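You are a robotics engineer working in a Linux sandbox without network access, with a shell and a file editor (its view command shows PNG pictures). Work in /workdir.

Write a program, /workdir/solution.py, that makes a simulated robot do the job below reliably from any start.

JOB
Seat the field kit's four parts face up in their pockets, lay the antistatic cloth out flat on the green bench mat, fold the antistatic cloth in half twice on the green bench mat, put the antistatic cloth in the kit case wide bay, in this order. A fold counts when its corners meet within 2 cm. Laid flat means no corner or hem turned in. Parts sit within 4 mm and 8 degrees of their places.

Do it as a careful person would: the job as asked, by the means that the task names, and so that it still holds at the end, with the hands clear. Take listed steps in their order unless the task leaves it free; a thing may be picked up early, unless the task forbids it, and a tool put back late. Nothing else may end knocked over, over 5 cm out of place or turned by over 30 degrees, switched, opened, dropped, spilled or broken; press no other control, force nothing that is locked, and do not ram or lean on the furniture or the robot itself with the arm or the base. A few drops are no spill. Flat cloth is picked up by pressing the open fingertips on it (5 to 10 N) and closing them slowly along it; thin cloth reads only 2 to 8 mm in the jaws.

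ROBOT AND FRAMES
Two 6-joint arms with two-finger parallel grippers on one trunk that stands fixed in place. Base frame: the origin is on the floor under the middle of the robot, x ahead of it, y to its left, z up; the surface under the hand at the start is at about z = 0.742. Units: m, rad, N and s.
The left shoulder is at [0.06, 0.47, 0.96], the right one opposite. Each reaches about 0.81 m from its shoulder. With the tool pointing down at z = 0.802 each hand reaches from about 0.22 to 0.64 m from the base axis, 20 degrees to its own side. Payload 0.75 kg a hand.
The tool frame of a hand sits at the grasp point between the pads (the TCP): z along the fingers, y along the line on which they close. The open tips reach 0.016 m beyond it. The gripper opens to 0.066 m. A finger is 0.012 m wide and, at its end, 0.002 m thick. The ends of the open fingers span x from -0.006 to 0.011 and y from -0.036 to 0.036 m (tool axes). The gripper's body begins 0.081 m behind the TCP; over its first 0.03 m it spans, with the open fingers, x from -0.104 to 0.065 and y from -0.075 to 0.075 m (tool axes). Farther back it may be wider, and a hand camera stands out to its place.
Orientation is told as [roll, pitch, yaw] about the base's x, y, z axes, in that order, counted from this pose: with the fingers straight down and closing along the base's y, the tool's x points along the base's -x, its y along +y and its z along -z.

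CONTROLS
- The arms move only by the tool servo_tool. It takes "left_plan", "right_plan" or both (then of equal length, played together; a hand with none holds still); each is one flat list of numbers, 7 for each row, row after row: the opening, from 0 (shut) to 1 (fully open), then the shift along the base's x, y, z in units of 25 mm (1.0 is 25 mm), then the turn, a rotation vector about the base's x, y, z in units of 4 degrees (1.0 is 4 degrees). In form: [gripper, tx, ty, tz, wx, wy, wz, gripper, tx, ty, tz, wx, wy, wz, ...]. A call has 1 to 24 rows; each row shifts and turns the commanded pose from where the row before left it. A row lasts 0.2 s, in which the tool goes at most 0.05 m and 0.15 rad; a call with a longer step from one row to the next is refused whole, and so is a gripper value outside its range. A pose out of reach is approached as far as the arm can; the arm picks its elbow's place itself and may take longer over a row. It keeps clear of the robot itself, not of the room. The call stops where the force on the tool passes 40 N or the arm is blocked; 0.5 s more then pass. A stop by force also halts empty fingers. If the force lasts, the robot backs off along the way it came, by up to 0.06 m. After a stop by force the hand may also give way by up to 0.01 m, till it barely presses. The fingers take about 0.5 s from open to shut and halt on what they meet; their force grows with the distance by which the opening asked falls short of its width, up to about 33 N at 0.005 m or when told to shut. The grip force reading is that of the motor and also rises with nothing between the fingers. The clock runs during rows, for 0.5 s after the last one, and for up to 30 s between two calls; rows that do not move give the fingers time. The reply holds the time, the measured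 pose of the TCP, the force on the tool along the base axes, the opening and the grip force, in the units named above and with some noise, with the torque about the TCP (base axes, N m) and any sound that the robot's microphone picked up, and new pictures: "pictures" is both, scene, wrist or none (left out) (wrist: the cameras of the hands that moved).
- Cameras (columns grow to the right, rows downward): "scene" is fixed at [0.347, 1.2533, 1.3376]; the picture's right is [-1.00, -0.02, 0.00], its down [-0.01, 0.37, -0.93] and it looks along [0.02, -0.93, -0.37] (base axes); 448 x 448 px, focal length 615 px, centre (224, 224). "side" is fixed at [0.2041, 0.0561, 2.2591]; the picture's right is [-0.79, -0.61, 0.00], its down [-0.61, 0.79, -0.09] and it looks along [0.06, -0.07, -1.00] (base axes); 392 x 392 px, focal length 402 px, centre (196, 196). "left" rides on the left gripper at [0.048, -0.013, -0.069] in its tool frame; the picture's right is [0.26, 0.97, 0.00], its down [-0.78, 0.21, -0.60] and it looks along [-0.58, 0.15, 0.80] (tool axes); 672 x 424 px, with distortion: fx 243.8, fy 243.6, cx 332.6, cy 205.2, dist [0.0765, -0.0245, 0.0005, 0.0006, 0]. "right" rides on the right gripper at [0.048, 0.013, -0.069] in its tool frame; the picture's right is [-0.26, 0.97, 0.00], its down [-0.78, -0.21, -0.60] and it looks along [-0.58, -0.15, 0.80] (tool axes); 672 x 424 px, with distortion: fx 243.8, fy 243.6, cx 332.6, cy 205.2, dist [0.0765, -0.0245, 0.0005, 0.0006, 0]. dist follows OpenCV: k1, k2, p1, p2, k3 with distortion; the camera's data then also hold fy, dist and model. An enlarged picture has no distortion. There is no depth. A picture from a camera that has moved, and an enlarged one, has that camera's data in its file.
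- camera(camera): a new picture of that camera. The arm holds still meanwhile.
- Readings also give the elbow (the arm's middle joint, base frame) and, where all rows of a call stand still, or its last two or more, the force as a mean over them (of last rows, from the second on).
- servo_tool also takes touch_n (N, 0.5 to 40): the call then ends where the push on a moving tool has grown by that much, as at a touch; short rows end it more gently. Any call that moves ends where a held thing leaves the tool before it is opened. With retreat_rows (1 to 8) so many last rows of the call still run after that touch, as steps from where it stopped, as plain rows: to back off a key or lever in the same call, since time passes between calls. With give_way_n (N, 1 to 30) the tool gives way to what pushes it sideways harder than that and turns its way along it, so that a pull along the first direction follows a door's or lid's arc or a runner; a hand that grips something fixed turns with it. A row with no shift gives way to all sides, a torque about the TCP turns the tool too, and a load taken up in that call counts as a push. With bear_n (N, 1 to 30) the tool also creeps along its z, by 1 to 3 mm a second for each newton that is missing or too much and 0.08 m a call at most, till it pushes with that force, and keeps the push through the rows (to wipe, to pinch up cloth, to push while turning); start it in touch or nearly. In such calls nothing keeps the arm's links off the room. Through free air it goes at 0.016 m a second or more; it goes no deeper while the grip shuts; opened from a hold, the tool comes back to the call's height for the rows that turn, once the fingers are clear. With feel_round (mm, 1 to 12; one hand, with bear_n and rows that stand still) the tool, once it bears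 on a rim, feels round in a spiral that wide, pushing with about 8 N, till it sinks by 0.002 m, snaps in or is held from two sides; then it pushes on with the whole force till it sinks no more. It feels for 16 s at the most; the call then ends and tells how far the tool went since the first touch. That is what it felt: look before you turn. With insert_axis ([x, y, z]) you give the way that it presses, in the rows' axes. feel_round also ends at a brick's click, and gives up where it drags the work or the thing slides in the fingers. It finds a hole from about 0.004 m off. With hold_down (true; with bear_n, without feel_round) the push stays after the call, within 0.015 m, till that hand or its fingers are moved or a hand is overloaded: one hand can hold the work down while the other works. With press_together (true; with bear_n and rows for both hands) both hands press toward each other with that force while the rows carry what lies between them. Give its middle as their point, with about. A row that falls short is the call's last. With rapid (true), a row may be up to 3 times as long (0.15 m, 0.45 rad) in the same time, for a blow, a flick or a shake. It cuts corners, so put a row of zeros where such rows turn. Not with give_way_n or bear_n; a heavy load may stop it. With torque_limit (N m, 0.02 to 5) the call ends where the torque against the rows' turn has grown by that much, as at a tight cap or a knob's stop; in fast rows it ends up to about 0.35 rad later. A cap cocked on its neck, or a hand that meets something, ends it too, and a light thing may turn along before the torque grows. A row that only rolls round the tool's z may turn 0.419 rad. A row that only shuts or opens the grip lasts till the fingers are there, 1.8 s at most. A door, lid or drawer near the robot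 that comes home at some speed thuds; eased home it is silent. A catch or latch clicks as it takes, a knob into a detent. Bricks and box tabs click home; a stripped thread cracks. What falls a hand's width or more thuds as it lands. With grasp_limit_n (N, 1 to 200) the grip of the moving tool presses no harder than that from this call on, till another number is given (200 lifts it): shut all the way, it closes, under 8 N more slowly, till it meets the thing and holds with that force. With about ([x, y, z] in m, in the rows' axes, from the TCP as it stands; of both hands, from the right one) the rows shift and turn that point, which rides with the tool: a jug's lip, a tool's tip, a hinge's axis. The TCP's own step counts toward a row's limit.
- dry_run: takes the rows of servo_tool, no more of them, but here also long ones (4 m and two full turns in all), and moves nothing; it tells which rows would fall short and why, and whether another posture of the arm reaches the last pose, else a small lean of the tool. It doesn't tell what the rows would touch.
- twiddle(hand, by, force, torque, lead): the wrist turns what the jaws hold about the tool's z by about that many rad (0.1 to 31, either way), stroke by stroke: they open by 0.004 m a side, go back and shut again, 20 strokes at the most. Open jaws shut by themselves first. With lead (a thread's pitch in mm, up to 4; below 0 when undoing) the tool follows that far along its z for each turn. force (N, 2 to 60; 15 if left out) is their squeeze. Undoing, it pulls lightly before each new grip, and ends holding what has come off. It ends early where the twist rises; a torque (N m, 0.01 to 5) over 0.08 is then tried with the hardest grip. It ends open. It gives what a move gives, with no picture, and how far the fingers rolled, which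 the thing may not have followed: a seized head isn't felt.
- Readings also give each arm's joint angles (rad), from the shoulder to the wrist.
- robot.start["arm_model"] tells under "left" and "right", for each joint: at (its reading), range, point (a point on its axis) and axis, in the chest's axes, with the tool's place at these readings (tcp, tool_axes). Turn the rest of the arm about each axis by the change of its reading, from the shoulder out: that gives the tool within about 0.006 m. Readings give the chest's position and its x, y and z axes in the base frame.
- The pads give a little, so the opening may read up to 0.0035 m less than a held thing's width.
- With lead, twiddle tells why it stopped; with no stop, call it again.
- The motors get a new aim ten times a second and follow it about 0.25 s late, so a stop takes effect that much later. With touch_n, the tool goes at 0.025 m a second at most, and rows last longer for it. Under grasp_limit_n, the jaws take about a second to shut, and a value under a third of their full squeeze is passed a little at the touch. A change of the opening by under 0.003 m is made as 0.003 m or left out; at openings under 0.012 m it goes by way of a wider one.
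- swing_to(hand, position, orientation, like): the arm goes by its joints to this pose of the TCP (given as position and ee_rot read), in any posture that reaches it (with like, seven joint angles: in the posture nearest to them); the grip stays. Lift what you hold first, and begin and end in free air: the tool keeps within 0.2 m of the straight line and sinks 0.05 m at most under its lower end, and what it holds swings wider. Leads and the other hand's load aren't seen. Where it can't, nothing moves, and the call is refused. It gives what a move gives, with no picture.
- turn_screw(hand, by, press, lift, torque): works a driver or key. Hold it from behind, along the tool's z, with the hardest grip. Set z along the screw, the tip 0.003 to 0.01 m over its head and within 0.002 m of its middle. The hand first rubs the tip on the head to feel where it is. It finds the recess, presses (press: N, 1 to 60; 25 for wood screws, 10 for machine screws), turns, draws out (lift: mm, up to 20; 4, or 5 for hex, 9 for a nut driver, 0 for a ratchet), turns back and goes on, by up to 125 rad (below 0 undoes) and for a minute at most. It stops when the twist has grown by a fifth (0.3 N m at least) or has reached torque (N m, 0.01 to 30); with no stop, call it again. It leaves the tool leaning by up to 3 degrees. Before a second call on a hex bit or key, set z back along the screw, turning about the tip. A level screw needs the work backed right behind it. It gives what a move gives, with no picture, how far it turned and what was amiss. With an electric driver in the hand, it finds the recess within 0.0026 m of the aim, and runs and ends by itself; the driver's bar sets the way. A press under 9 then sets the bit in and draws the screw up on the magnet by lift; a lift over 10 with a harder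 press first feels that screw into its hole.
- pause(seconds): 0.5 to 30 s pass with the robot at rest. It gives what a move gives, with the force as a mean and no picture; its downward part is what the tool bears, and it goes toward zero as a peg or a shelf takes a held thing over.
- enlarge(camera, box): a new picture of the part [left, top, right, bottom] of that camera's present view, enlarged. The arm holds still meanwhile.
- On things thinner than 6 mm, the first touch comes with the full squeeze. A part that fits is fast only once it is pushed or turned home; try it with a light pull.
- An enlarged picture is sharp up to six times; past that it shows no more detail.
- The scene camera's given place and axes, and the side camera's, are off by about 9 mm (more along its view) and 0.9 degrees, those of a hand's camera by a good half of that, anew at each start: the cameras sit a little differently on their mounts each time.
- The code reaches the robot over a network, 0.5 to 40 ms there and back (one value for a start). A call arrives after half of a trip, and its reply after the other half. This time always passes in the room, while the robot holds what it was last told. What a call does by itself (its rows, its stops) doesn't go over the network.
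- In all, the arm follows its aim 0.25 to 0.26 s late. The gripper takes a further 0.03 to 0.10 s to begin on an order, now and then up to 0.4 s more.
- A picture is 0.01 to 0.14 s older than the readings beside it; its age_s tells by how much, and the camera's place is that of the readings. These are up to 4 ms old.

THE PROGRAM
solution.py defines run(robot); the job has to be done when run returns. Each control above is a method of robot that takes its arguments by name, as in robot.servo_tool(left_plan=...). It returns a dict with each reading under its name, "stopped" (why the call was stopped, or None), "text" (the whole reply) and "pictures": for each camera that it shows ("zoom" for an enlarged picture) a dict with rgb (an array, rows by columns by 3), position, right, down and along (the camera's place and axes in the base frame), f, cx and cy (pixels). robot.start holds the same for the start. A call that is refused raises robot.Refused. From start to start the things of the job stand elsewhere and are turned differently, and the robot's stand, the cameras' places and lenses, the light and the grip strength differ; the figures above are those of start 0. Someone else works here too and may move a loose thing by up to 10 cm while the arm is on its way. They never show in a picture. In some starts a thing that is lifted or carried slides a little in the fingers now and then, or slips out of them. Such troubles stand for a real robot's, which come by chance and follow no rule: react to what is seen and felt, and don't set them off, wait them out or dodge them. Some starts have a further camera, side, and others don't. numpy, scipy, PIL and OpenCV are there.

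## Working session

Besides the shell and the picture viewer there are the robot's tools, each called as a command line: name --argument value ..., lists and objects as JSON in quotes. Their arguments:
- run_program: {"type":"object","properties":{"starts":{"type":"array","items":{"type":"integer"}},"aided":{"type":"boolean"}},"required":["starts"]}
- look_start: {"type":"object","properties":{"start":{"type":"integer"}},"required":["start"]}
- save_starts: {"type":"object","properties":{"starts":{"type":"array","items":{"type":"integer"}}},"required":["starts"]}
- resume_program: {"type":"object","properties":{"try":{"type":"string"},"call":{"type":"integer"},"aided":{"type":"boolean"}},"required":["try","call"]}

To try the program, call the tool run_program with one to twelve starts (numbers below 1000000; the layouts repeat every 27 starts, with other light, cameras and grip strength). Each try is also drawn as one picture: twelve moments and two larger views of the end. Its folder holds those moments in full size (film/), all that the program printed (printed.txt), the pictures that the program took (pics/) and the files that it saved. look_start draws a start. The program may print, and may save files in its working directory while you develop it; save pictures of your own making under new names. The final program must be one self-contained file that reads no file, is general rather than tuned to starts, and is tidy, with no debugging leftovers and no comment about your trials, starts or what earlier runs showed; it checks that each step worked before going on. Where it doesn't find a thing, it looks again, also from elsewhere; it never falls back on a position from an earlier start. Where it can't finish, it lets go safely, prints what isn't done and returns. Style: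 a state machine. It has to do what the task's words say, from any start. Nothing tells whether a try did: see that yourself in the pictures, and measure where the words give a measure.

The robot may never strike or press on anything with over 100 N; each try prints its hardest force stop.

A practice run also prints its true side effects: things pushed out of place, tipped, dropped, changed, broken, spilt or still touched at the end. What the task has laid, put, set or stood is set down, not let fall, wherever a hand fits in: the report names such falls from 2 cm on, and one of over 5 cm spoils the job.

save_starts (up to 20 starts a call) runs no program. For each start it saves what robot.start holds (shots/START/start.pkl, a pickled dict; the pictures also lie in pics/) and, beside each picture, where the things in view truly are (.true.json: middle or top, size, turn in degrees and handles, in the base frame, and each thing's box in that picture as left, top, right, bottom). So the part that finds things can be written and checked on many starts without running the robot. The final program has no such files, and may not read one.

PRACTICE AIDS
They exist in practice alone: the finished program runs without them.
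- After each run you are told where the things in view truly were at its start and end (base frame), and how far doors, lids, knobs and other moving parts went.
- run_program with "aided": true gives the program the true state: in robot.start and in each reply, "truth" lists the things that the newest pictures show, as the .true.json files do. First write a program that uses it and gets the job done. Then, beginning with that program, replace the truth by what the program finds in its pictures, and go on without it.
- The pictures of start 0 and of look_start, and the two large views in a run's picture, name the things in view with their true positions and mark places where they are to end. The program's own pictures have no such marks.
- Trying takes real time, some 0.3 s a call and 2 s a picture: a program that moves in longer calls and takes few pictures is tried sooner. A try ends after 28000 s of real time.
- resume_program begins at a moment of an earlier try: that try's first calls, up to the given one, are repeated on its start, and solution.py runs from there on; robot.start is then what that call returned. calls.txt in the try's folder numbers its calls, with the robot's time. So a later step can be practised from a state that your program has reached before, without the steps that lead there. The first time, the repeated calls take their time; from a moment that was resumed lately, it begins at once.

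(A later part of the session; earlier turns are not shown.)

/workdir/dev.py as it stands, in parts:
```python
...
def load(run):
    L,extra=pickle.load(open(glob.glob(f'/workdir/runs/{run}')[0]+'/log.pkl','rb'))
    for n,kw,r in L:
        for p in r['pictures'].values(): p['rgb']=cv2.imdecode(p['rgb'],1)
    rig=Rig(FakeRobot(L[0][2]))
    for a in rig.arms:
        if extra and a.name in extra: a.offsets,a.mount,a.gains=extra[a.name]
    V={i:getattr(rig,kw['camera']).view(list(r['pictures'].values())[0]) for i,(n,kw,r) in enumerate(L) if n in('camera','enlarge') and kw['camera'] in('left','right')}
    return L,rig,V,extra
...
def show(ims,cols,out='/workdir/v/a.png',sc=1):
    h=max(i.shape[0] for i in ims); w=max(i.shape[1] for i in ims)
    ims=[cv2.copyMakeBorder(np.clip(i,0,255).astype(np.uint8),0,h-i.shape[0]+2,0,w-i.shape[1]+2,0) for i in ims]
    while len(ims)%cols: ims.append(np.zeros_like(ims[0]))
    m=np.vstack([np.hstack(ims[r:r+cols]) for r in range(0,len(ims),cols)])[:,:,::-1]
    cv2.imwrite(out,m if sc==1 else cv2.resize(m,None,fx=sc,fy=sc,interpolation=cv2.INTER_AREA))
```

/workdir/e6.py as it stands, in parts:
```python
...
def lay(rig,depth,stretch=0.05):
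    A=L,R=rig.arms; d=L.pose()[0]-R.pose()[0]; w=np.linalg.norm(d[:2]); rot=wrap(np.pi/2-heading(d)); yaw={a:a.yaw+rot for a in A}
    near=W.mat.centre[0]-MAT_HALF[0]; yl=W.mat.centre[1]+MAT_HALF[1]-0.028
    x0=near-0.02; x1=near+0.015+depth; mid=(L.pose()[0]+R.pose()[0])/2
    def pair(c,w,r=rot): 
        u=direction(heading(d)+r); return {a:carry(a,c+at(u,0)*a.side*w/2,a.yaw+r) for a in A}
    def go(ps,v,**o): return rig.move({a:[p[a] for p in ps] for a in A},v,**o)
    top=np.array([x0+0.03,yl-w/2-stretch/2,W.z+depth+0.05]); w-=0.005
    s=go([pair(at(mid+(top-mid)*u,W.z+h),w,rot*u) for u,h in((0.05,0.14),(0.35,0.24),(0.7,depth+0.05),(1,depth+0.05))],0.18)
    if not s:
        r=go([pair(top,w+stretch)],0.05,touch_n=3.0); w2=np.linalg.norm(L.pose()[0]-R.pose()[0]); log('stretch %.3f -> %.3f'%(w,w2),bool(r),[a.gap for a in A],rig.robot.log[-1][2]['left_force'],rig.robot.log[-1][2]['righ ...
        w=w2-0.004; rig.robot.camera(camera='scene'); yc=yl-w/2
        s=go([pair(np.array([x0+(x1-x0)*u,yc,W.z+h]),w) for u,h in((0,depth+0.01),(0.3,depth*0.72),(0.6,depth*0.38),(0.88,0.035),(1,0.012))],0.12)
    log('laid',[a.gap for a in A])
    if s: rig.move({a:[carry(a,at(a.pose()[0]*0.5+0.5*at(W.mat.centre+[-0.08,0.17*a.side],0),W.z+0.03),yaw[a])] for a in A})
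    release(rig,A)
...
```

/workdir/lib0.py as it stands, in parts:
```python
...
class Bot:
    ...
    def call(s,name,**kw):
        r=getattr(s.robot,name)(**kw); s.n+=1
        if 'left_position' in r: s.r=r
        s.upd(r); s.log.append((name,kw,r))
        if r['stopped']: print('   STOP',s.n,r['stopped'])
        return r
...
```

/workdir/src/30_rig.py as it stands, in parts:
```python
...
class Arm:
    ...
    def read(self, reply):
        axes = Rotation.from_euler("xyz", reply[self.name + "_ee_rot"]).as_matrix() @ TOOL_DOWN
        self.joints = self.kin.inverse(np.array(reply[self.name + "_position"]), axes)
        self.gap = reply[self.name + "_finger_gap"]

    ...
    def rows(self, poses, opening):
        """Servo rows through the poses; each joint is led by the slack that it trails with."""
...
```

run_program --starts '[0,1,2,3,4,5,10,16]' --aided true

```text
start 0: the program ran to its end; ended at 242 s after 165 calls; force stops 1, the hardest at 40 N; side effects: none; picture: runs/009_start0/film.png
truly, at the start (base frame, m): strap tester middle [0.325, 0.189, 0.757], turned -122.0 degrees; earthing block middle [0.408, 0.454, 0.759], turned 27.0 degrees; fuse pack middle [0.279, 0.435, 0.757], turned 113.0 degrees; cord reel middle [0.311, 0.295, 0.756], turned -133.0 degrees; antistatic cloth middle [0.436, -0.445, 0.758], its own corners [[0.333, -0.471, 0.741], [0.387, -0.389, 0.741], [0.523, -0.493, 0.741], [0.456, -0.532, 0.767]], 24% lying open; green bench mat top [0.5, -0.09, 0.742], turned -90.0 degrees; kit case wide bay top [0.565, 0.272, 0.744], turned -90.0 degrees; kit case middle [0.528, 0.272, 0.753], turned -180.0 degrees
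truly, at the end (base frame, m): strap tester middle [0.325, 0.189, 0.757], turned -122.0 degrees; earthing block middle [0.408, 0.454, 0.759], turned 27.0 degrees; fuse pack middle [0.279, 0.435, 0.757], turned 113.0 degrees; cord reel middle [0.311, 0.295, 0.756], turned -133.0 degrees; antistatic cloth middle [0.456, -0.033, 0.746], its own corners [[0.304, -0.192, 0.744], [0.31, 0.125, 0.762], [0.643, 0.126, 0.747], [0.597, -0.192, 0.747]], 88% lying open; green bench mat top [0.5, -0.09, 0.742], turned -90.0 degrees; kit case wide bay top [0.565, 0.272, 0.744], turned -90.0 degrees

start 1: the program ran to its end; ended at 190 s after 157 calls; force stops 0; side effects: none; picture: runs/009_start1/film.png
truly, at the start (base frame, m): strap tester middle [0.32, 0.3, 0.757], turned -81.0 degrees; earthing block middle [0.301, 0.394, 0.759], turned -101.0 degrees; fuse pack middle [0.426, 0.458, 0.757], turned -155.0 degrees; cord reel middle [0.305, 0.181, 0.756], turned -57.0 degrees; antistatic cloth middle [0.409, -0.445, 0.758], its own corners [[0.301, -0.461, 0.741], [0.378, -0.381, 0.741], [0.504, -0.503, 0.741], [0.391, -0.55, 0.741]], 28% lying open; green bench mat top [0.5, -0.09, 0.742], turned -90.0 degrees; kit case wide bay top [0.565, 0.272, 0.744], turned -90.0 degrees; kit case middle [0.528, 0.272, 0.753], turned -180.0 degrees
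truly, at the end (base frame, m): strap tester middle [0.32, 0.3, 0.757], turned -81.0 degrees; earthing block middle [0.301, 0.394, 0.759], turned -101.0 degrees; fuse pack middle [0.426, 0.458, 0.757], turned -155.0 degrees; cord reel middle [0.305, 0.181, 0.756], turned -57.0 degrees; antistatic cloth middle [0.486, -0.082, 0.745], its own corners [[0.501, -0.329, 0.75], [0.312, -0.079, 0.743], [0.523, 0.157, 0.755], [0.407, -0.06, 0.743]], 66% lying open; green bench mat top [0.5, -0.09, 0.742], turned -90.0 degrees; kit case wide bay top [0.565, 0.272, 0.744], turned -90.0 degrees

start 2: the program ran to its end; ended at 214 s after 157 calls; force stops 0; side effects: none; picture: runs/009_start2/film.png
truly, at the start (base frame, m): strap tester middle [0.313, 0.196, 0.757], turned -91.0 degrees; earthing block middle [0.319, 0.262, 0.759], turned -102.0 degrees; fuse pack middle [0.322, 0.364, 0.757], turned -17.0 degrees; cord reel middle [0.324, 0.123, 0.756], turned -177.0 degrees; antistatic cloth middle [0.459, -0.562, 0.759], its own corners [[0.342, -0.554, 0.741], [0.458, -0.497, 0.741], [0.519, -0.65, 0.741], [0.407, -0.664, 0.741]], 28% lying open; green bench mat top [0.501, -0.14, 0.742], turned -90.0 degrees; kit case wide bay top [0.565, 0.222, 0.744], turned -90.0 degrees; kit case middle [0.528, 0.222, 0.753], turned -180.0 degrees
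truly, at the end (base frame, m): strap tester middle [0.313, 0.196, 0.757], turned -91.0 degrees; earthing block middle [0.319, 0.262, 0.759], turned -102.0 degrees; fuse pack middle [0.322, 0.364, 0.757], turned -17.0 degrees; cord reel middle [0.324, 0.123, 0.756], turned -177.0 degrees; antistatic cloth middle [0.448, -0.087, 0.746], its own corners [[0.277, 0.078, 0.751], [0.299, -0.259, 0.743], [0.591, -0.245, 0.778], [0.565, 0.078, 0.762]], 81% lying open; green bench mat top [0.501, -0.14, 0.742], turned -90.0 degrees; kit case wide bay top [0.565, 0.222, 0.744], turned -90.0 degrees
truly, parts that move: shipping carton right bottom flap turns from 90 (shut) to 0 (open) degrees: -0 at the start, -0 to -0 on the way, -0 at the end; shipping carton back bottom flap turns from 90 (shut) to 0 (open) degrees: 0 at the start, 0 to 0 on the way, 0 at the end; shipping carton right wall turns from 90 (shut) to 0 (open) degrees: 2 at the start, 2 to 2 on the way, 2 at the end

start 3: the program ran to its end; ended at 221 s after 165 calls; force stops 0; side effects: none; picture: runs/009_start3/film.png
truly, at the start (base frame, m): strap tester middle [0.332, 0.181, 0.757], turned -105.0 degrees; earthing block middle [0.329, 0.248, 0.759], turned -81.0 degrees; fuse pack middle [0.368, 0.352, 0.757], turned 118.0 degrees; cord reel middle [0.264, 0.06, 0.756], turned -126.0 degrees; antistatic cloth middle [0.443, -0.589, 0.759], its own corners [[0.342, -0.54, 0.741], [0.464, -0.523, 0.741], [0.484, -0.696, 0.741], [0.372, -0.681, 0.741]], 25% lying open; green bench mat top [0.501, -0.19, 0.742], turned -90.0 degrees; kit case wide bay top [0.565, 0.172, 0.744], turned -90.0 degrees; kit case middle [0.528, 0.172, 0.753], turned -180.0 degrees
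truly, at the end (base frame, m): strap tester middle [0.332, 0.181, 0.757], turned -105.0 degrees; earthing block middle [0.329, 0.248, 0.759], turned -81.0 degrees; fuse pack middle [0.368, 0.352, 0.757], turned 118.0 degrees; cord reel middle [0.264, 0.06, 0.756], turned -126.0 degrees; antistatic cloth middle [0.504, -0.201, 0.754], its own corners [[0.494, -0.28, 0.745], [0.508, -0.348, 0.744], [0.568, -0.276, 0.743], [0.552, 0.023, 0.766]], 30% lying open; green bench mat top [0.501, -0.19, 0.742], turned -90.0 degrees; kit case wide bay top [0.565, 0.172, 0.744], turned -90.0 degrees
truly, parts that move: shipping carton right bottom flap turns from 90 (shut) to 0 (open) degrees: -0 at the start, -0 to -0 on the way, -0 at the end; shipping carton back bottom flap turns from 90 (shut) to 0 (open) degrees: 0 at the start, 0 to 0 on the way, 0 at the end; shipping carton right wall turns from 90 (shut) to 0 (open) degrees: 2 at the start, 2 to 2 on the way, 2 at the end; shipping carton back wall turns from 90 (shut) to 0 (open) degrees: 178 at the start, 178 to 178 on the way, 178 at the end

start 4: the program ran to its end; ended at 208 s after 154 calls; force stops 0; side effects: none; picture: runs/009_start4/film.png
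truly, at the start (base frame, m): strap tester middle [0.316, 0.225, 0.757], turned 111.0 degrees; earthing block middle [0.443, 0.462, 0.759], turned -124.0 degrees; fuse pack middle [0.331, 0.481, 0.757], turned 179.0 degrees; cord reel middle [0.303, 0.305, 0.756], turned 123.0 degrees; antistatic cloth middle [0.511, -0.452, 0.757], its own corners [[0.38, -0.437, 0.741], [0.513, -0.388, 0.741], [0.569, -0.545, 0.741], [0.492, -0.563, 0.741]], 27% lying open; green bench mat top [0.5, -0.09, 0.742], turned -90.0 degrees; kit case wide bay top [0.565, 0.272, 0.744], turned -90.0 degrees; kit case middle [0.528, 0.272, 0.753], turned -180.0 degrees
truly, at the end (base frame, m): strap tester middle [0.316, 0.225, 0.757], turned 111.0 degrees; earthing block middle [0.443, 0.462, 0.759], turned -124.0 degrees; fuse pack middle [0.331, 0.481, 0.757], turned 179.0 degrees; cord reel middle [0.303, 0.305, 0.756], turned 123.0 degrees; antistatic cloth middle [0.491, -0.078, 0.747], its own corners [[0.536, 0.142, 0.772], [0.299, -0.081, 0.743], [0.541, -0.314, 0.76], [0.421, -0.121, 0.754]], 55% lying open; green bench mat top [0.5, -0.09, 0.742], turned -90.0 degrees; kit case wide bay top [0.565, 0.272, 0.744], turned -90.0 degrees

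start 5: the program crashed; ended at 193 s after 135 calls; force stops 0; side effects: fk cloth is still touched; picture: runs/009_start5/film.png
truly, at the start (base frame, m): strap tester middle [0.343, 0.145, 0.758], turned -180.0 degrees; earthing block middle [0.331, 0.42, 0.759], turned -29.0 degrees; fuse pack middle [0.429, 0.436, 0.757], turned -100.0 degrees; cord reel middle [0.311, 0.27, 0.756], turned 82.0 degrees; antistatic cloth middle [0.457, -0.467, 0.759], its own corners [[0.35, -0.495, 0.741], [0.424, -0.414, 0.741], [0.533, -0.535, 0.741], [0.507, -0.593, 0.741]], 26% lying open; green bench mat top [0.501, -0.09, 0.742], turned -90.0 degrees; kit case wide bay top [0.565, 0.272, 0.744], turned -90.0 degrees; kit case middle [0.528, 0.272, 0.753], turned -180.0 degrees
truly, at the end (base frame, m): strap tester middle [0.343, 0.145, 0.758], turned -180.0 degrees; earthing block middle [0.331, 0.42, 0.759], turned -29.0 degrees; fuse pack middle [0.429, 0.436, 0.757], turned -100.0 degrees; cord reel middle [0.311, 0.27, 0.756], turned 82.0 degrees; antistatic cloth middle [0.289, -0.058, 0.98], its own corners [[0.286, -0.065, 0.894], [0.254, -0.174, 1.101], [0.273, 0.088, 1.094], [0.289, 0.071, 0.806]], 11% lying open; green bench mat top [0.501, -0.09, 0.742], turned -90.0 degrees; kit case wide bay top [0.565, 0.272, 0.744], turned -90.0 degrees
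Traceback (most recent call last):
  File "solution.py", line 729, in run
    tag=flatten_step(rig,sh,rng); target=W.mat.centre+[-0.06,-0.03] if tag!='dragfail' else sh.centre
  File "solution.py", line 700, in flatten_step
    if pinch(rig,{L:o[0],R:o[1]}): lay(rig,SIDE-0.015,0.04); return 'hem'
                                   ~~~^^^^^^^^^^^^^^^^^^^^^
  File "solution.py", line 683, in lay
    s=go([pair(np.array([x0+(x1-x0)*u,yc,W.z+h]),w) for u,h in((0,depth+0.01),(0.3,depth*0.72),(0.6,depth*0.38),(0.88,0.035),(1,0.012))],0.12)
          ~~~~^^^^^^^^^^^^^^^^^^^^^^^^^^^^^^^^^^^^^
  File "solution.py", line 676, in pair
    u=direction(heading(d)+r); return {a:carry(a,c+at(u,0)*a.side*w/2,a.yaw+r) for a in A}
                                         ~~~~~^^^^^^^^^^^^^^^^^^^^^^^^^^^^^^^^
  File "solution.py", line 656, in carry
    raise Trouble('reach %s %s'%(arm.name,p))
<run_path>.Trouble: reach right [ 0.2535402  -0.16763577  1.05830199]

start 10: the program ran to its end; ended at 224 s after 158 calls; force stops 0; side effects: none; picture: runs/009_start10/film.png
truly, at the start (base frame, m): strap tester middle [0.31, 0.347, 0.757], turned 80.0 degrees; earthing block middle [0.334, 0.473, 0.759], turned 82.0 degrees; fuse pack middle [0.463, 0.44, 0.757], turned 136.0 degrees; cord reel middle [0.316, 0.174, 0.756], turned 153.0 degrees; antistatic cloth middle [0.469, -0.418, 0.756], its own corners [[0.344, -0.394, 0.741], [0.481, -0.368, 0.741], [0.533, -0.514, 0.741], [0.419, -0.506, 0.741]], 29% lying open; green bench mat top [0.5, -0.09, 0.742], turned -90.0 degrees; kit case wide bay top [0.565, 0.272, 0.744], turned -90.0 degrees; kit case middle [0.528, 0.272, 0.753], turned -180.0 degrees
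truly, at the end (base frame, m): strap tester middle [0.31, 0.347, 0.757], turned 80.0 degrees; earthing block middle [0.334, 0.473, 0.759], turned 82.0 degrees; fuse pack middle [0.463, 0.44, 0.757], turned 136.0 degrees; cord reel middle [0.316, 0.174, 0.756], turned 153.0 degrees; antistatic cloth middle [0.464, -0.062, 0.745], its own corners [[0.306, -0.245, 0.754], [0.569, -0.216, 0.772], [0.546, 0.1, 0.749], [0.3, 0.096, 0.745]], 82% lying open; green bench mat top [0.5, -0.09, 0.742], turned -90.0 degrees; kit case wide bay top [0.565, 0.272, 0.744], turned -90.0 degrees
truly, parts that move: shipping carton right bottom flap turns from 90 (shut) to 0 (open) degrees: -0 at the start, -0 to -0 on the way, -0 at the end

start 16: the program ran to its end; ended at 221 s after 163 calls; force stops 0; side effects: none; picture: runs/009_start16/film.png
truly, at the start (base frame, m): strap tester middle [0.347, 0.232, 0.757], turned -86.0 degrees; earthing block middle [0.361, 0.359, 0.759], turned -35.0 degrees; fuse pack middle [0.368, 0.448, 0.757], turned 132.0 degrees; cord reel middle [0.357, 0.157, 0.756], turned -164.0 degrees; antistatic cloth middle [0.479, -0.503, 0.758], its own corners [[0.369, -0.473, 0.741], [0.478, -0.444, 0.741], [0.548, -0.602, 0.741], [0.445, -0.567, 0.751]], 27% lying open; green bench mat top [0.551, -0.09, 0.742], turned -90.0 degrees; kit case wide bay top [0.615, 0.272, 0.744], turned -90.0 degrees; kit case middle [0.578, 0.272, 0.753], turned -180.0 degrees
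truly, at the end (base frame, m): strap tester middle [0.347, 0.232, 0.757], turned -86.0 degrees; earthing block middle [0.361, 0.359, 0.759], turned -35.0 degrees; fuse pack middle [0.368, 0.448, 0.757], turned 132.0 degrees; cord reel middle [0.357, 0.157, 0.756], turned -164.0 degrees; antistatic cloth middle [0.53, -0.122, 0.746], its own corners [[0.494, -0.351, 0.747], [0.355, -0.066, 0.75], [0.585, 0.112, 0.75], [0.438, -0.174, 0.743]], 60% lying open; green bench mat top [0.551, -0.09, 0.742], turned -90.0 degrees; kit case wide bay top [0.615, 0.272, 0.744], turned -90.0 degrees
```

```bash
cd /workdir; cat > mm.py <<'E'
import sys,glob,cv2,numpy as np
# usage: run-prefix scale starts... -> v/a.png rows = starts
run,sc=sys.argv[1],float(sys.argv[2]); rows=[]
for s in sys.argv[3:]:
    s,_,rng=s.partition(':'); fs=sorted(glob.glob(f'runs/{run}_start{s}/m*.png'))
    if rng: a,b=rng.split('-'); fs=fs[int(a):int(b) if b else None]
    ims=[cv2.resize(cv2.imread(f),None,fx=sc,fy=sc,interpolation=cv2.INTER_AREA) for f in fs]
    h=max(i.shape[0] for i in ims); r=np.hstack([cv2.copyMakeBorder(i,0,h-i.shape[0]+2,0,2,0) for i in ims]); cv2.putText(r,s,(3,h-5),0,0.6,(255,255,255),2); rows.append(r)
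w=max(r.shape[1] for r in rows); cv2.imwrite('v/a.png',np.vstack([cv2.copyMakeBorder(r,0,0,0,w-r.shape[1],0) for r in rows]))
E
python mm.py 009 0.5 0 1 2 3 4 5 10 16; grep -h -E "real" runs/009_*/log.txt; for s in 0 1 2 3 4 5 10 16; do echo == $s; grep -h -E "STOP|stretch|FAIL" runs/009_start$s/log.txt | cut -c1-130; done
```

```text
165 t242 real 471.6508
157 t190 real 329.8196
158 t224 real 426.3549
163 t220 real 434.6322
157 t214 real 365.2204
165 t221 real 455.6116
154 t208 real 365.2384
135 t193 real 383.1893
== 0
72 t100 stretch 0.336 -> 0.375 True [0.0064, 0.0026] [-5.0, 6.3, -6.6] [-3.9, -2.0, -2.4]
115 t173 stretch 0.336 -> 0.358 True [0.0026, 0.0078] [-6.2, 10.1, -6.7] [-5.7, -4.1, -5.7]
134 t202 STOP stopped in row 3 (left hand): the held thing left the tool; the commanded pose is now the measured one
134 t202 PINCHFAIL
151 t222 STOP stopped in row 3 (left hand): the force on the tool passed its limit at 40 N (the readings are from after the stop);
154 t228 stretch 0.271 -> 0.286 True [0.0026, 0.0017] [-6.7, 10.4, -8.6] [-6.4, -6.5, -8.1]
== 1
74 t94 stretch 0.300 -> 0.350 False [0.0036, 0.0026] [8.2, -16.5, 6.3] [7.9, 9.2, 3.6]
92 t116 STOP stopped in row 2 (right hand): the held thing left the tool; the commanded pose is now the measured one
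93 t117 PINCHFAIL
111 t141 STOP stopped in row 3 (left hand): the held thing left the tool; the commanded pose is now the measured one
111 t141 PINCHFAIL
128 t160 STOP stopped in row 2 (left hand): the held thing left the tool; the commanded pose is now the measured one
129 t161 PINCHFAIL
146 t180 STOP stopped in row 2 (right hand): the held thing left the tool; the commanded pose is now the measured one
147 t181 PINCHFAIL
== 2
72 t96 stretch 0.327 -> 0.323 True [0.0022, 0.0022] [-4.6, 10.0, -8.7] [-5.4, -5.4, -5.9]
91 t127 STOP stopped in row 3 (left hand): the held thing left the tool; the commanded pose is now the measured one
91 t127 PINCHFAIL
108 t152 STOP stopped in row 3 (right hand): the held thing left the tool; the commanded pose is now the measured one
108 t152 PINCHFAIL
125 t171 STOP stopped in row 2 (right hand): the held thing left the tool; the commanded pose is now the measured one
128 t176 stretch 0.292 -> 0.284 True [0.002, 0.0022] [2.7, -6.3, 6.2] [-1.9, -2.4, -1.7]
147 t205 PINCHFAIL
== 3
92 t114 STOP stopped in row 3 (right hand): the held thing left the tool; the commanded pose is now the measured one
92 t114 PINCHFAIL
133 t177 stretch 0.351 -> 0.342 True [0.0094, 0.0016] [-6.9, 14.4, -9.5] [-1.7, -1.0, -2.3]
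154 t207 stretch 0.347 -> 0.341 True [0.0027, 0.0035] [-3.7, 7.4, -5.3] [-6.2, -2.8, -6.9]
== 4
73 t102 stretch 0.321 -> 0.367 True [0.0031, 0.002] [1.2, -4.9, 1.5] [-3.8, -1.7, -5.5]
92 t127 PINCHFAIL
109 t150 PINCHFAIL
127 t175 STOP stopped in row 3 (left hand): the held thing left the tool; the commanded pose is now the measured one
127 t175 PINCHFAIL
144 t198 PINCHFAIL
== 5
74 t96 stretch 0.333 -> 0.322 True [0.0042, 0.0018] [-7.6, 13.0, -7.5] [-5.6, -3.9, -4.1]
93 t125 STOP stopped in row 3 (right hand): the held thing left the tool; the commanded pose is now the measured one
93 t125 PINCHFAIL
113 t155 stretch 0.263 -> 0.250 True [0.0024, 0.0024] [-8.6, 14.2, -10.4] [-1.9, -3.0, -1.9]
134 t193 stretch 0.254 -> 0.267 True [0.0021, 0.0024] [-8.5, 11.9, -9.5] [-6.4, -6.8, -7.7]
== 10
73 t97 stretch 0.332 -> 0.377 False [0.0034, 0.0027] [8.7, -16.8, 6.4] [7.8, 10.0, 5.1]
92 t131 STOP stopped in row 3 (right hand): the held thing left the tool; the commanded pose is now the measured one
92 t131 PINCHFAIL
109 t156 STOP stopped in row 3 (right hand): the held thing left the tool; the commanded pose is now the measured one
109 t156 PINCHFAIL
129 t186 stretch 0.269 -> 0.303 True [0.0024, 0.0024] [-7.1, 10.7, -9.4] [-1.2, 0.9, -0.9]
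148 t215 STOP stopped in row 3 (left hand): the held thing left the tool; the commanded pose is now the measured one
148 t215 PINCHFAIL
== 16
74 t96 stretch 0.247 -> 0.238 True [0.0023, 0.0023] [-3.5, 4.5, -3.2] [-9.1, -11.1, -9.4]
116 t162 stretch 0.342 -> 0.390 False [0.0018, 0.0074] [12.7, -17.5, 7.3] [8.5, 8.7, 4.7]
135 t186 PINCHFAIL
153 t211 STOP stopped in row 3 (left hand): the held thing left the tool; the commanded pose is now the measured one
153 t211 PINCHFAIL
```

View /workdir/v/a.png

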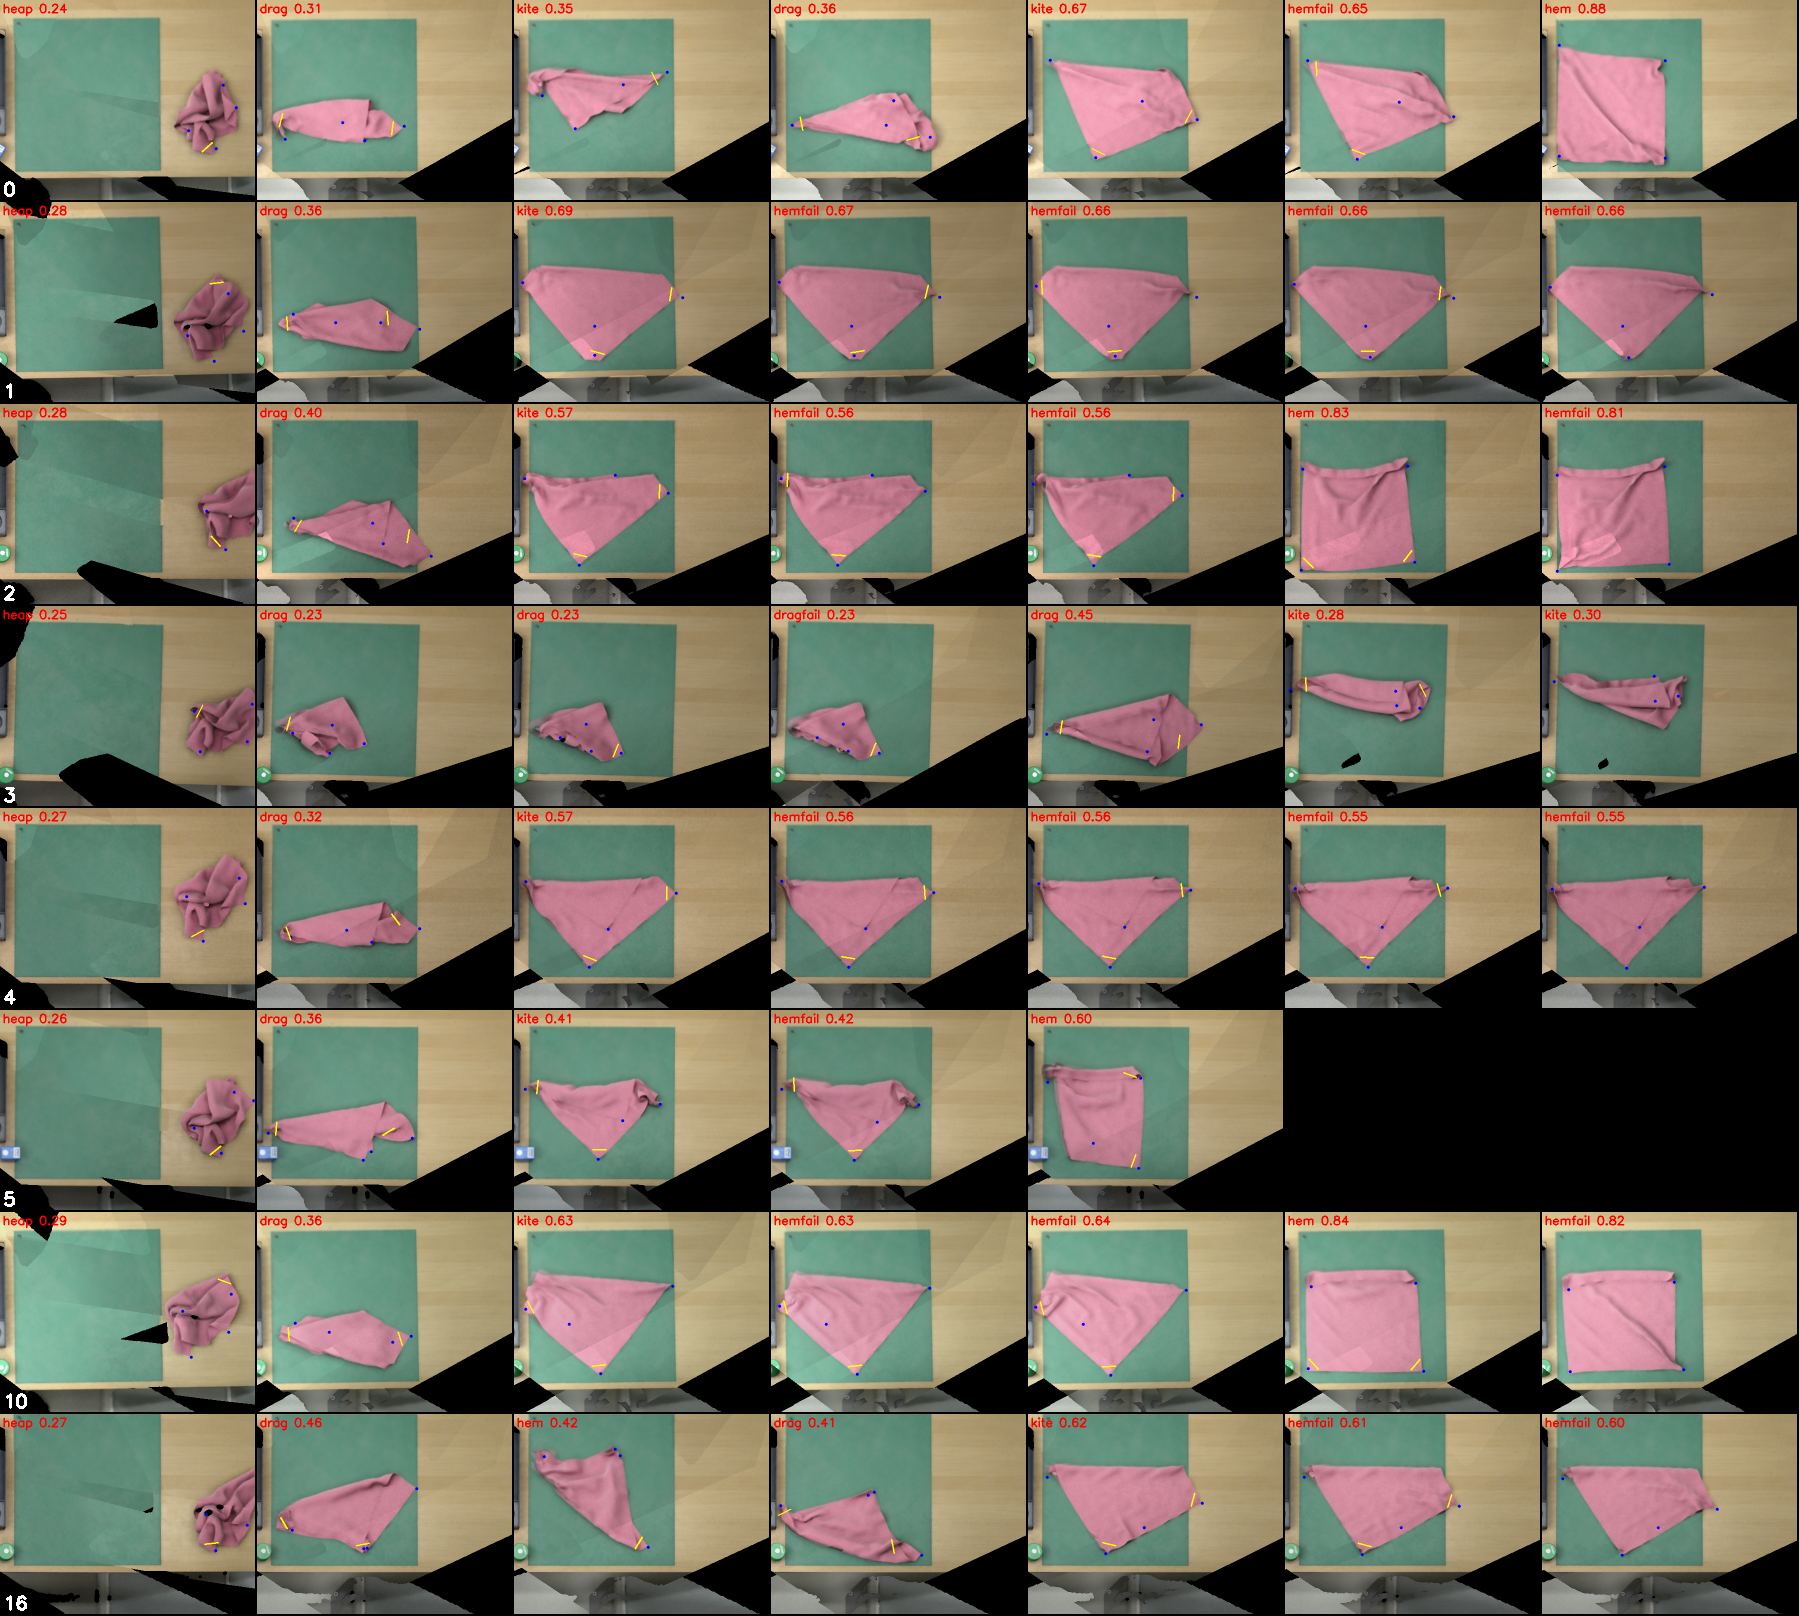

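```bash
cd /workdir; for s in 1 2 4 10; do echo == $s; grep -h -E "closed|lifted|FAIL" runs/009_start$s/log.txt | sed 's/array//g; s/[()]//g' | cut -c1-170 | tail -n +5; done; ls runs/009_start4/pics | head -60 | tr '\n' ' '
```

```text
== 1
92 t116 closed ['left', 0.0112, [ 1.9, -3.2, -3.2], 'tilt 0.15', 'right', 0.0125, [ 1.8,  1.5, -4. ], 'tilt 0.00']
93 t117 lifted [0.0, 0.0021]
93 t117 PINCHFAIL
110 t140 closed ['left', 0.0029, [ 3.1, -5.2, -1.1], 'tilt 0.60', 'right', 0.0036, [ 0.9,  2.3, -4.3], 'tilt 0.00']
111 t141 lifted [0.0, 0.0029]
111 t141 PINCHFAIL
128 t160 closed ['left', 0.0133, [ 1.7, -2. , -2.8], 'tilt 0.00', 'right', 0.0112, [-1.6,  0.5, -2.9], 'tilt 0.00']
129 t161 lifted [0.0023, 0.0]
129 t161 PINCHFAIL
146 t180 closed ['left', 0.013, [ 1.9, -3.1, -2.7], 'tilt 0.20', 'right', 0.0112, [-0.3,  4.3, -3.9], 'tilt 0.00']
147 t181 lifted [0.0, 0.0029]
147 t181 PINCHFAIL
== 2
90 t125 closed ['left', 0.0, [ 3.7, -3.2, -5.1], 'tilt 0.20', 'right', 0.0022, [ 2.6, -0.6, -5.5], 'tilt 0.00']
91 t127 lifted [0.0, 0.0022]
91 t127 PINCHFAIL
107 t150 closed ['left', 0.0028, [ 5.5,  0.7, -3.7], 'tilt 0.40', 'right', 0.0, [-0.4,  1.8, -3.8], 'tilt 0.00']
108 t152 lifted [0.0031, 0.0]
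108 t152 PINCHFAIL
125 t171 closed ['left', 0.0221, [ 4.7, -0.2, -5.4], 'tilt 0.20', 'right', 0.0123, [ 0.4,  1.3, -5.3], 'tilt 0.00']
126 t172 lifted [0.0022, 0.0022]
146 t204 closed ['left', 0.0042, [-0.5,  0.8, -5.8], 'tilt 0.00', 'right', 0.0, [ 1.2,  1.7, -4.5], 'tilt 0.00']
147 t205 lifted [0.0022, 0.0]
147 t205 PINCHFAIL
== 4
91 t126 closed ['left', 0.0, [ 0.2, -3.7, -3.8], 'tilt 0.05', 'right', 0.002, [ 1.1,  1.6, -3.6], 'tilt 0.00']
92 t127 lifted [0.0, 0.002]
92 t127 PINCHFAIL
108 t149 closed ['left', 0.0, [ 2.9, -2.5, -3.5], 'tilt 0.10', 'right', 0.0037, [ 0.4,  1.4, -3.7], 'tilt 0.00']
109 t150 lifted [0.0, 0.0024]
109 t150 PINCHFAIL
126 t173 closed ['left', 0.0, [ 2.3, -1.7, -2.8], 'tilt 0.20', 'right', 0.0037, [ 5.7,  1. , -3.8], 'tilt 0.00']
127 t175 lifted [0.0, 0.002]
127 t175 PINCHFAIL
143 t197 closed ['left', 0.0, [ 1. , -3.4, -2.5], 'tilt 0.25', 'right', 0.0024, [-1.5, -0.2, -5.1], 'tilt 0.00']
144 t198 lifted [0.0, 0.0024]
144 t198 PINCHFAIL
== 10
91 t130 closed ['left', 0.002, [-0.3, -5.4, -3.6], 'tilt 0.00', 'right', 0.0031, [-1.7,  0.8, -4.3], 'tilt 0.00']
92 t131 lifted [0.002, 0.0]
92 t131 PINCHFAIL
108 t154 closed ['left', 0.0031, [-0.2, -4. , -3.4], 'tilt 0.00', 'right', 0.0044, [ 1. ,  2. , -4.2], 'tilt 0.00']
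109 t156 lifted [0.0031, 0.0]
109 t156 PINCHFAIL
126 t179 closed ['left', 0.0024, [ 0.5, -3.4, -3.9], 'tilt 0.00', 'right', 0.0054, [ 2. ,  3.3, -4.1], 'tilt 0.00']
127 t180 lifted [0.0024, 0.0024]
147 t214 closed ['left', 0.0048, [ 2.2, -2.4, -3.9], 'tilt 0.00', 'right', 0.0024, [-1.2,  1.9, -4.4], 'tilt 0.00']
148 t215 lifted [0.0, 0.002]
148 t215 PINCHFAIL
000_left.json 000_left.png 000_right.json 000_right.png 000_scene.json 000_scene.png 000_side.json 000_side.png 003_right.json 003_right.png 007_right.json 007_right.png 010_right.json 010_right.png 014_right.json 014_right.png 017_right.json 017_right.png 021_right.json 021_right.png 024_left.json 024_left.png 028_left.json 028_left.png 031_left.json 031_left.png 035_left.json 035_left.png 038_left.json 038_left.png 042_left.json 042_left.png 046_left.json 046_left.png 047_right.json 047_right.png 050_right.json 050_right.png 059_right.json 059_right.png 071_left.json 071_left.png 072_right.json 072_right.png 076_right.json 076_right.png 086_left.json 086_left.png 086_right.json 086_right.png 090_scene.json 090_scene.png 097_left.json 097_left.png 098_right.json 098_right.png 102_right.json 102_right.png 111_left.json 111_left.png 
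```

```bash
cd /workdir; cat > t.py <<'E'
from dev import *
ims=[]
for s,calls in ((4,(92,109,127)),(10,(92,127,148)),(2,(91,126))):
    L,rig,V,extra=load('009_start%d'%s)
    for c in calls:
        for n in('left','right'):
            im=L[c][2]['pictures'][n]['rgb'][70:290,220:450].copy(); im=cv2.resize(im,None,fx=1.5,fy=1.5); cv2.putText(im,'%d %d %s %.4f'%(s,c,n,L[c][2][n+'_finger_gap']),(3,15),0,0.5,(255,255,0),1); ims.append(im)
show(ims,4)
L,rig,V,extra=load('009_start4')
for i in range(85,93): r=L[i][2]; print(i,L[i][0],r.get('time'),r.get('left_position'),r.get('left_force'),r.get('left_grasp_force'),r.get('left_finger_gap'))
print(L[90][2]['text'][-500:]); print(L[91][2]['text'][-300:])
E
python t.py
```

```text
85 servo_tool 118.9 [0.3261, -0.047, 0.7949] [0.1, -1.4, 3.2] 0.0 0.0401
86 servo_tool 119.9 [0.3319, -0.0509, 0.7844] [-7.9, 16.6, 1.6] 0.1 0.0401
87 servo_tool 120.7 [0.3313, -0.0513, 0.7864] [7.3, -15.2, -2.6] 0.0 0.0401
88 servo_tool 121.6 [0.3328, -0.0508, 0.7655] [2.0, -1.4, 3.4] 0.0 0.0401
89 servo_tool 122.3 [0.3308, -0.0518, 0.7622] [-10.1, 19.5, 2.4] 0.1 0.0401
90 servo_tool 123.3 [0.3306, -0.0515, 0.76] [-4.8, 11.8, 6.1] 0.0 0.0401
91 servo_tool 125.6 [0.3315, -0.0556, 0.7596] [1.2, -3.5, 10.6] 25.5 0.0
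92 servo_tool 126.8 [0.3325, -0.0469, 0.7888] [11.7, -23.0, -6.2] 25.9 0.0
ce: [-3.4, -1.9, 8.5]
right_mean force: [0.34, 0.1, 5.05]
right_ft_torque: [-0.13, 0.31, -0.03]
right_finger_gap: 0.0401
right_grasp_force: 0.3
right_joint angles: [0.415, 0.78, 0.0, 1.407, -0.08, 0.944, -1.236]
right_elbow: [0.2919, -0.3679, 1.1318]
left joints allow a turn about the tool's z of: [3.665, -2.269]
right joints allow a turn about the tool's z of: [4.189, -1.745]
chest position: [-0.0001, -0.0001, 0.9599]
chest axes: [[1.0, 0.0, 0.0001], [0.0, 1.0, -0.0001], [-0.0001, 0.0001, 1.0]]
935, -1.237]
right_elbow: [0.2919, -0.3679, 1.1318]
left joints allow a turn about the tool's z of: [3.665, -2.269]
right joints allow a turn about the tool's z of: [4.189, -1.745]
chest position: [-0.0003, 0.0001, 0.9599]
chest axes: [[1.0, 0.0, 0.0004], [0.0, 1.0, -0.0002], [-0.0004, 0.0002, 1.0]]
```

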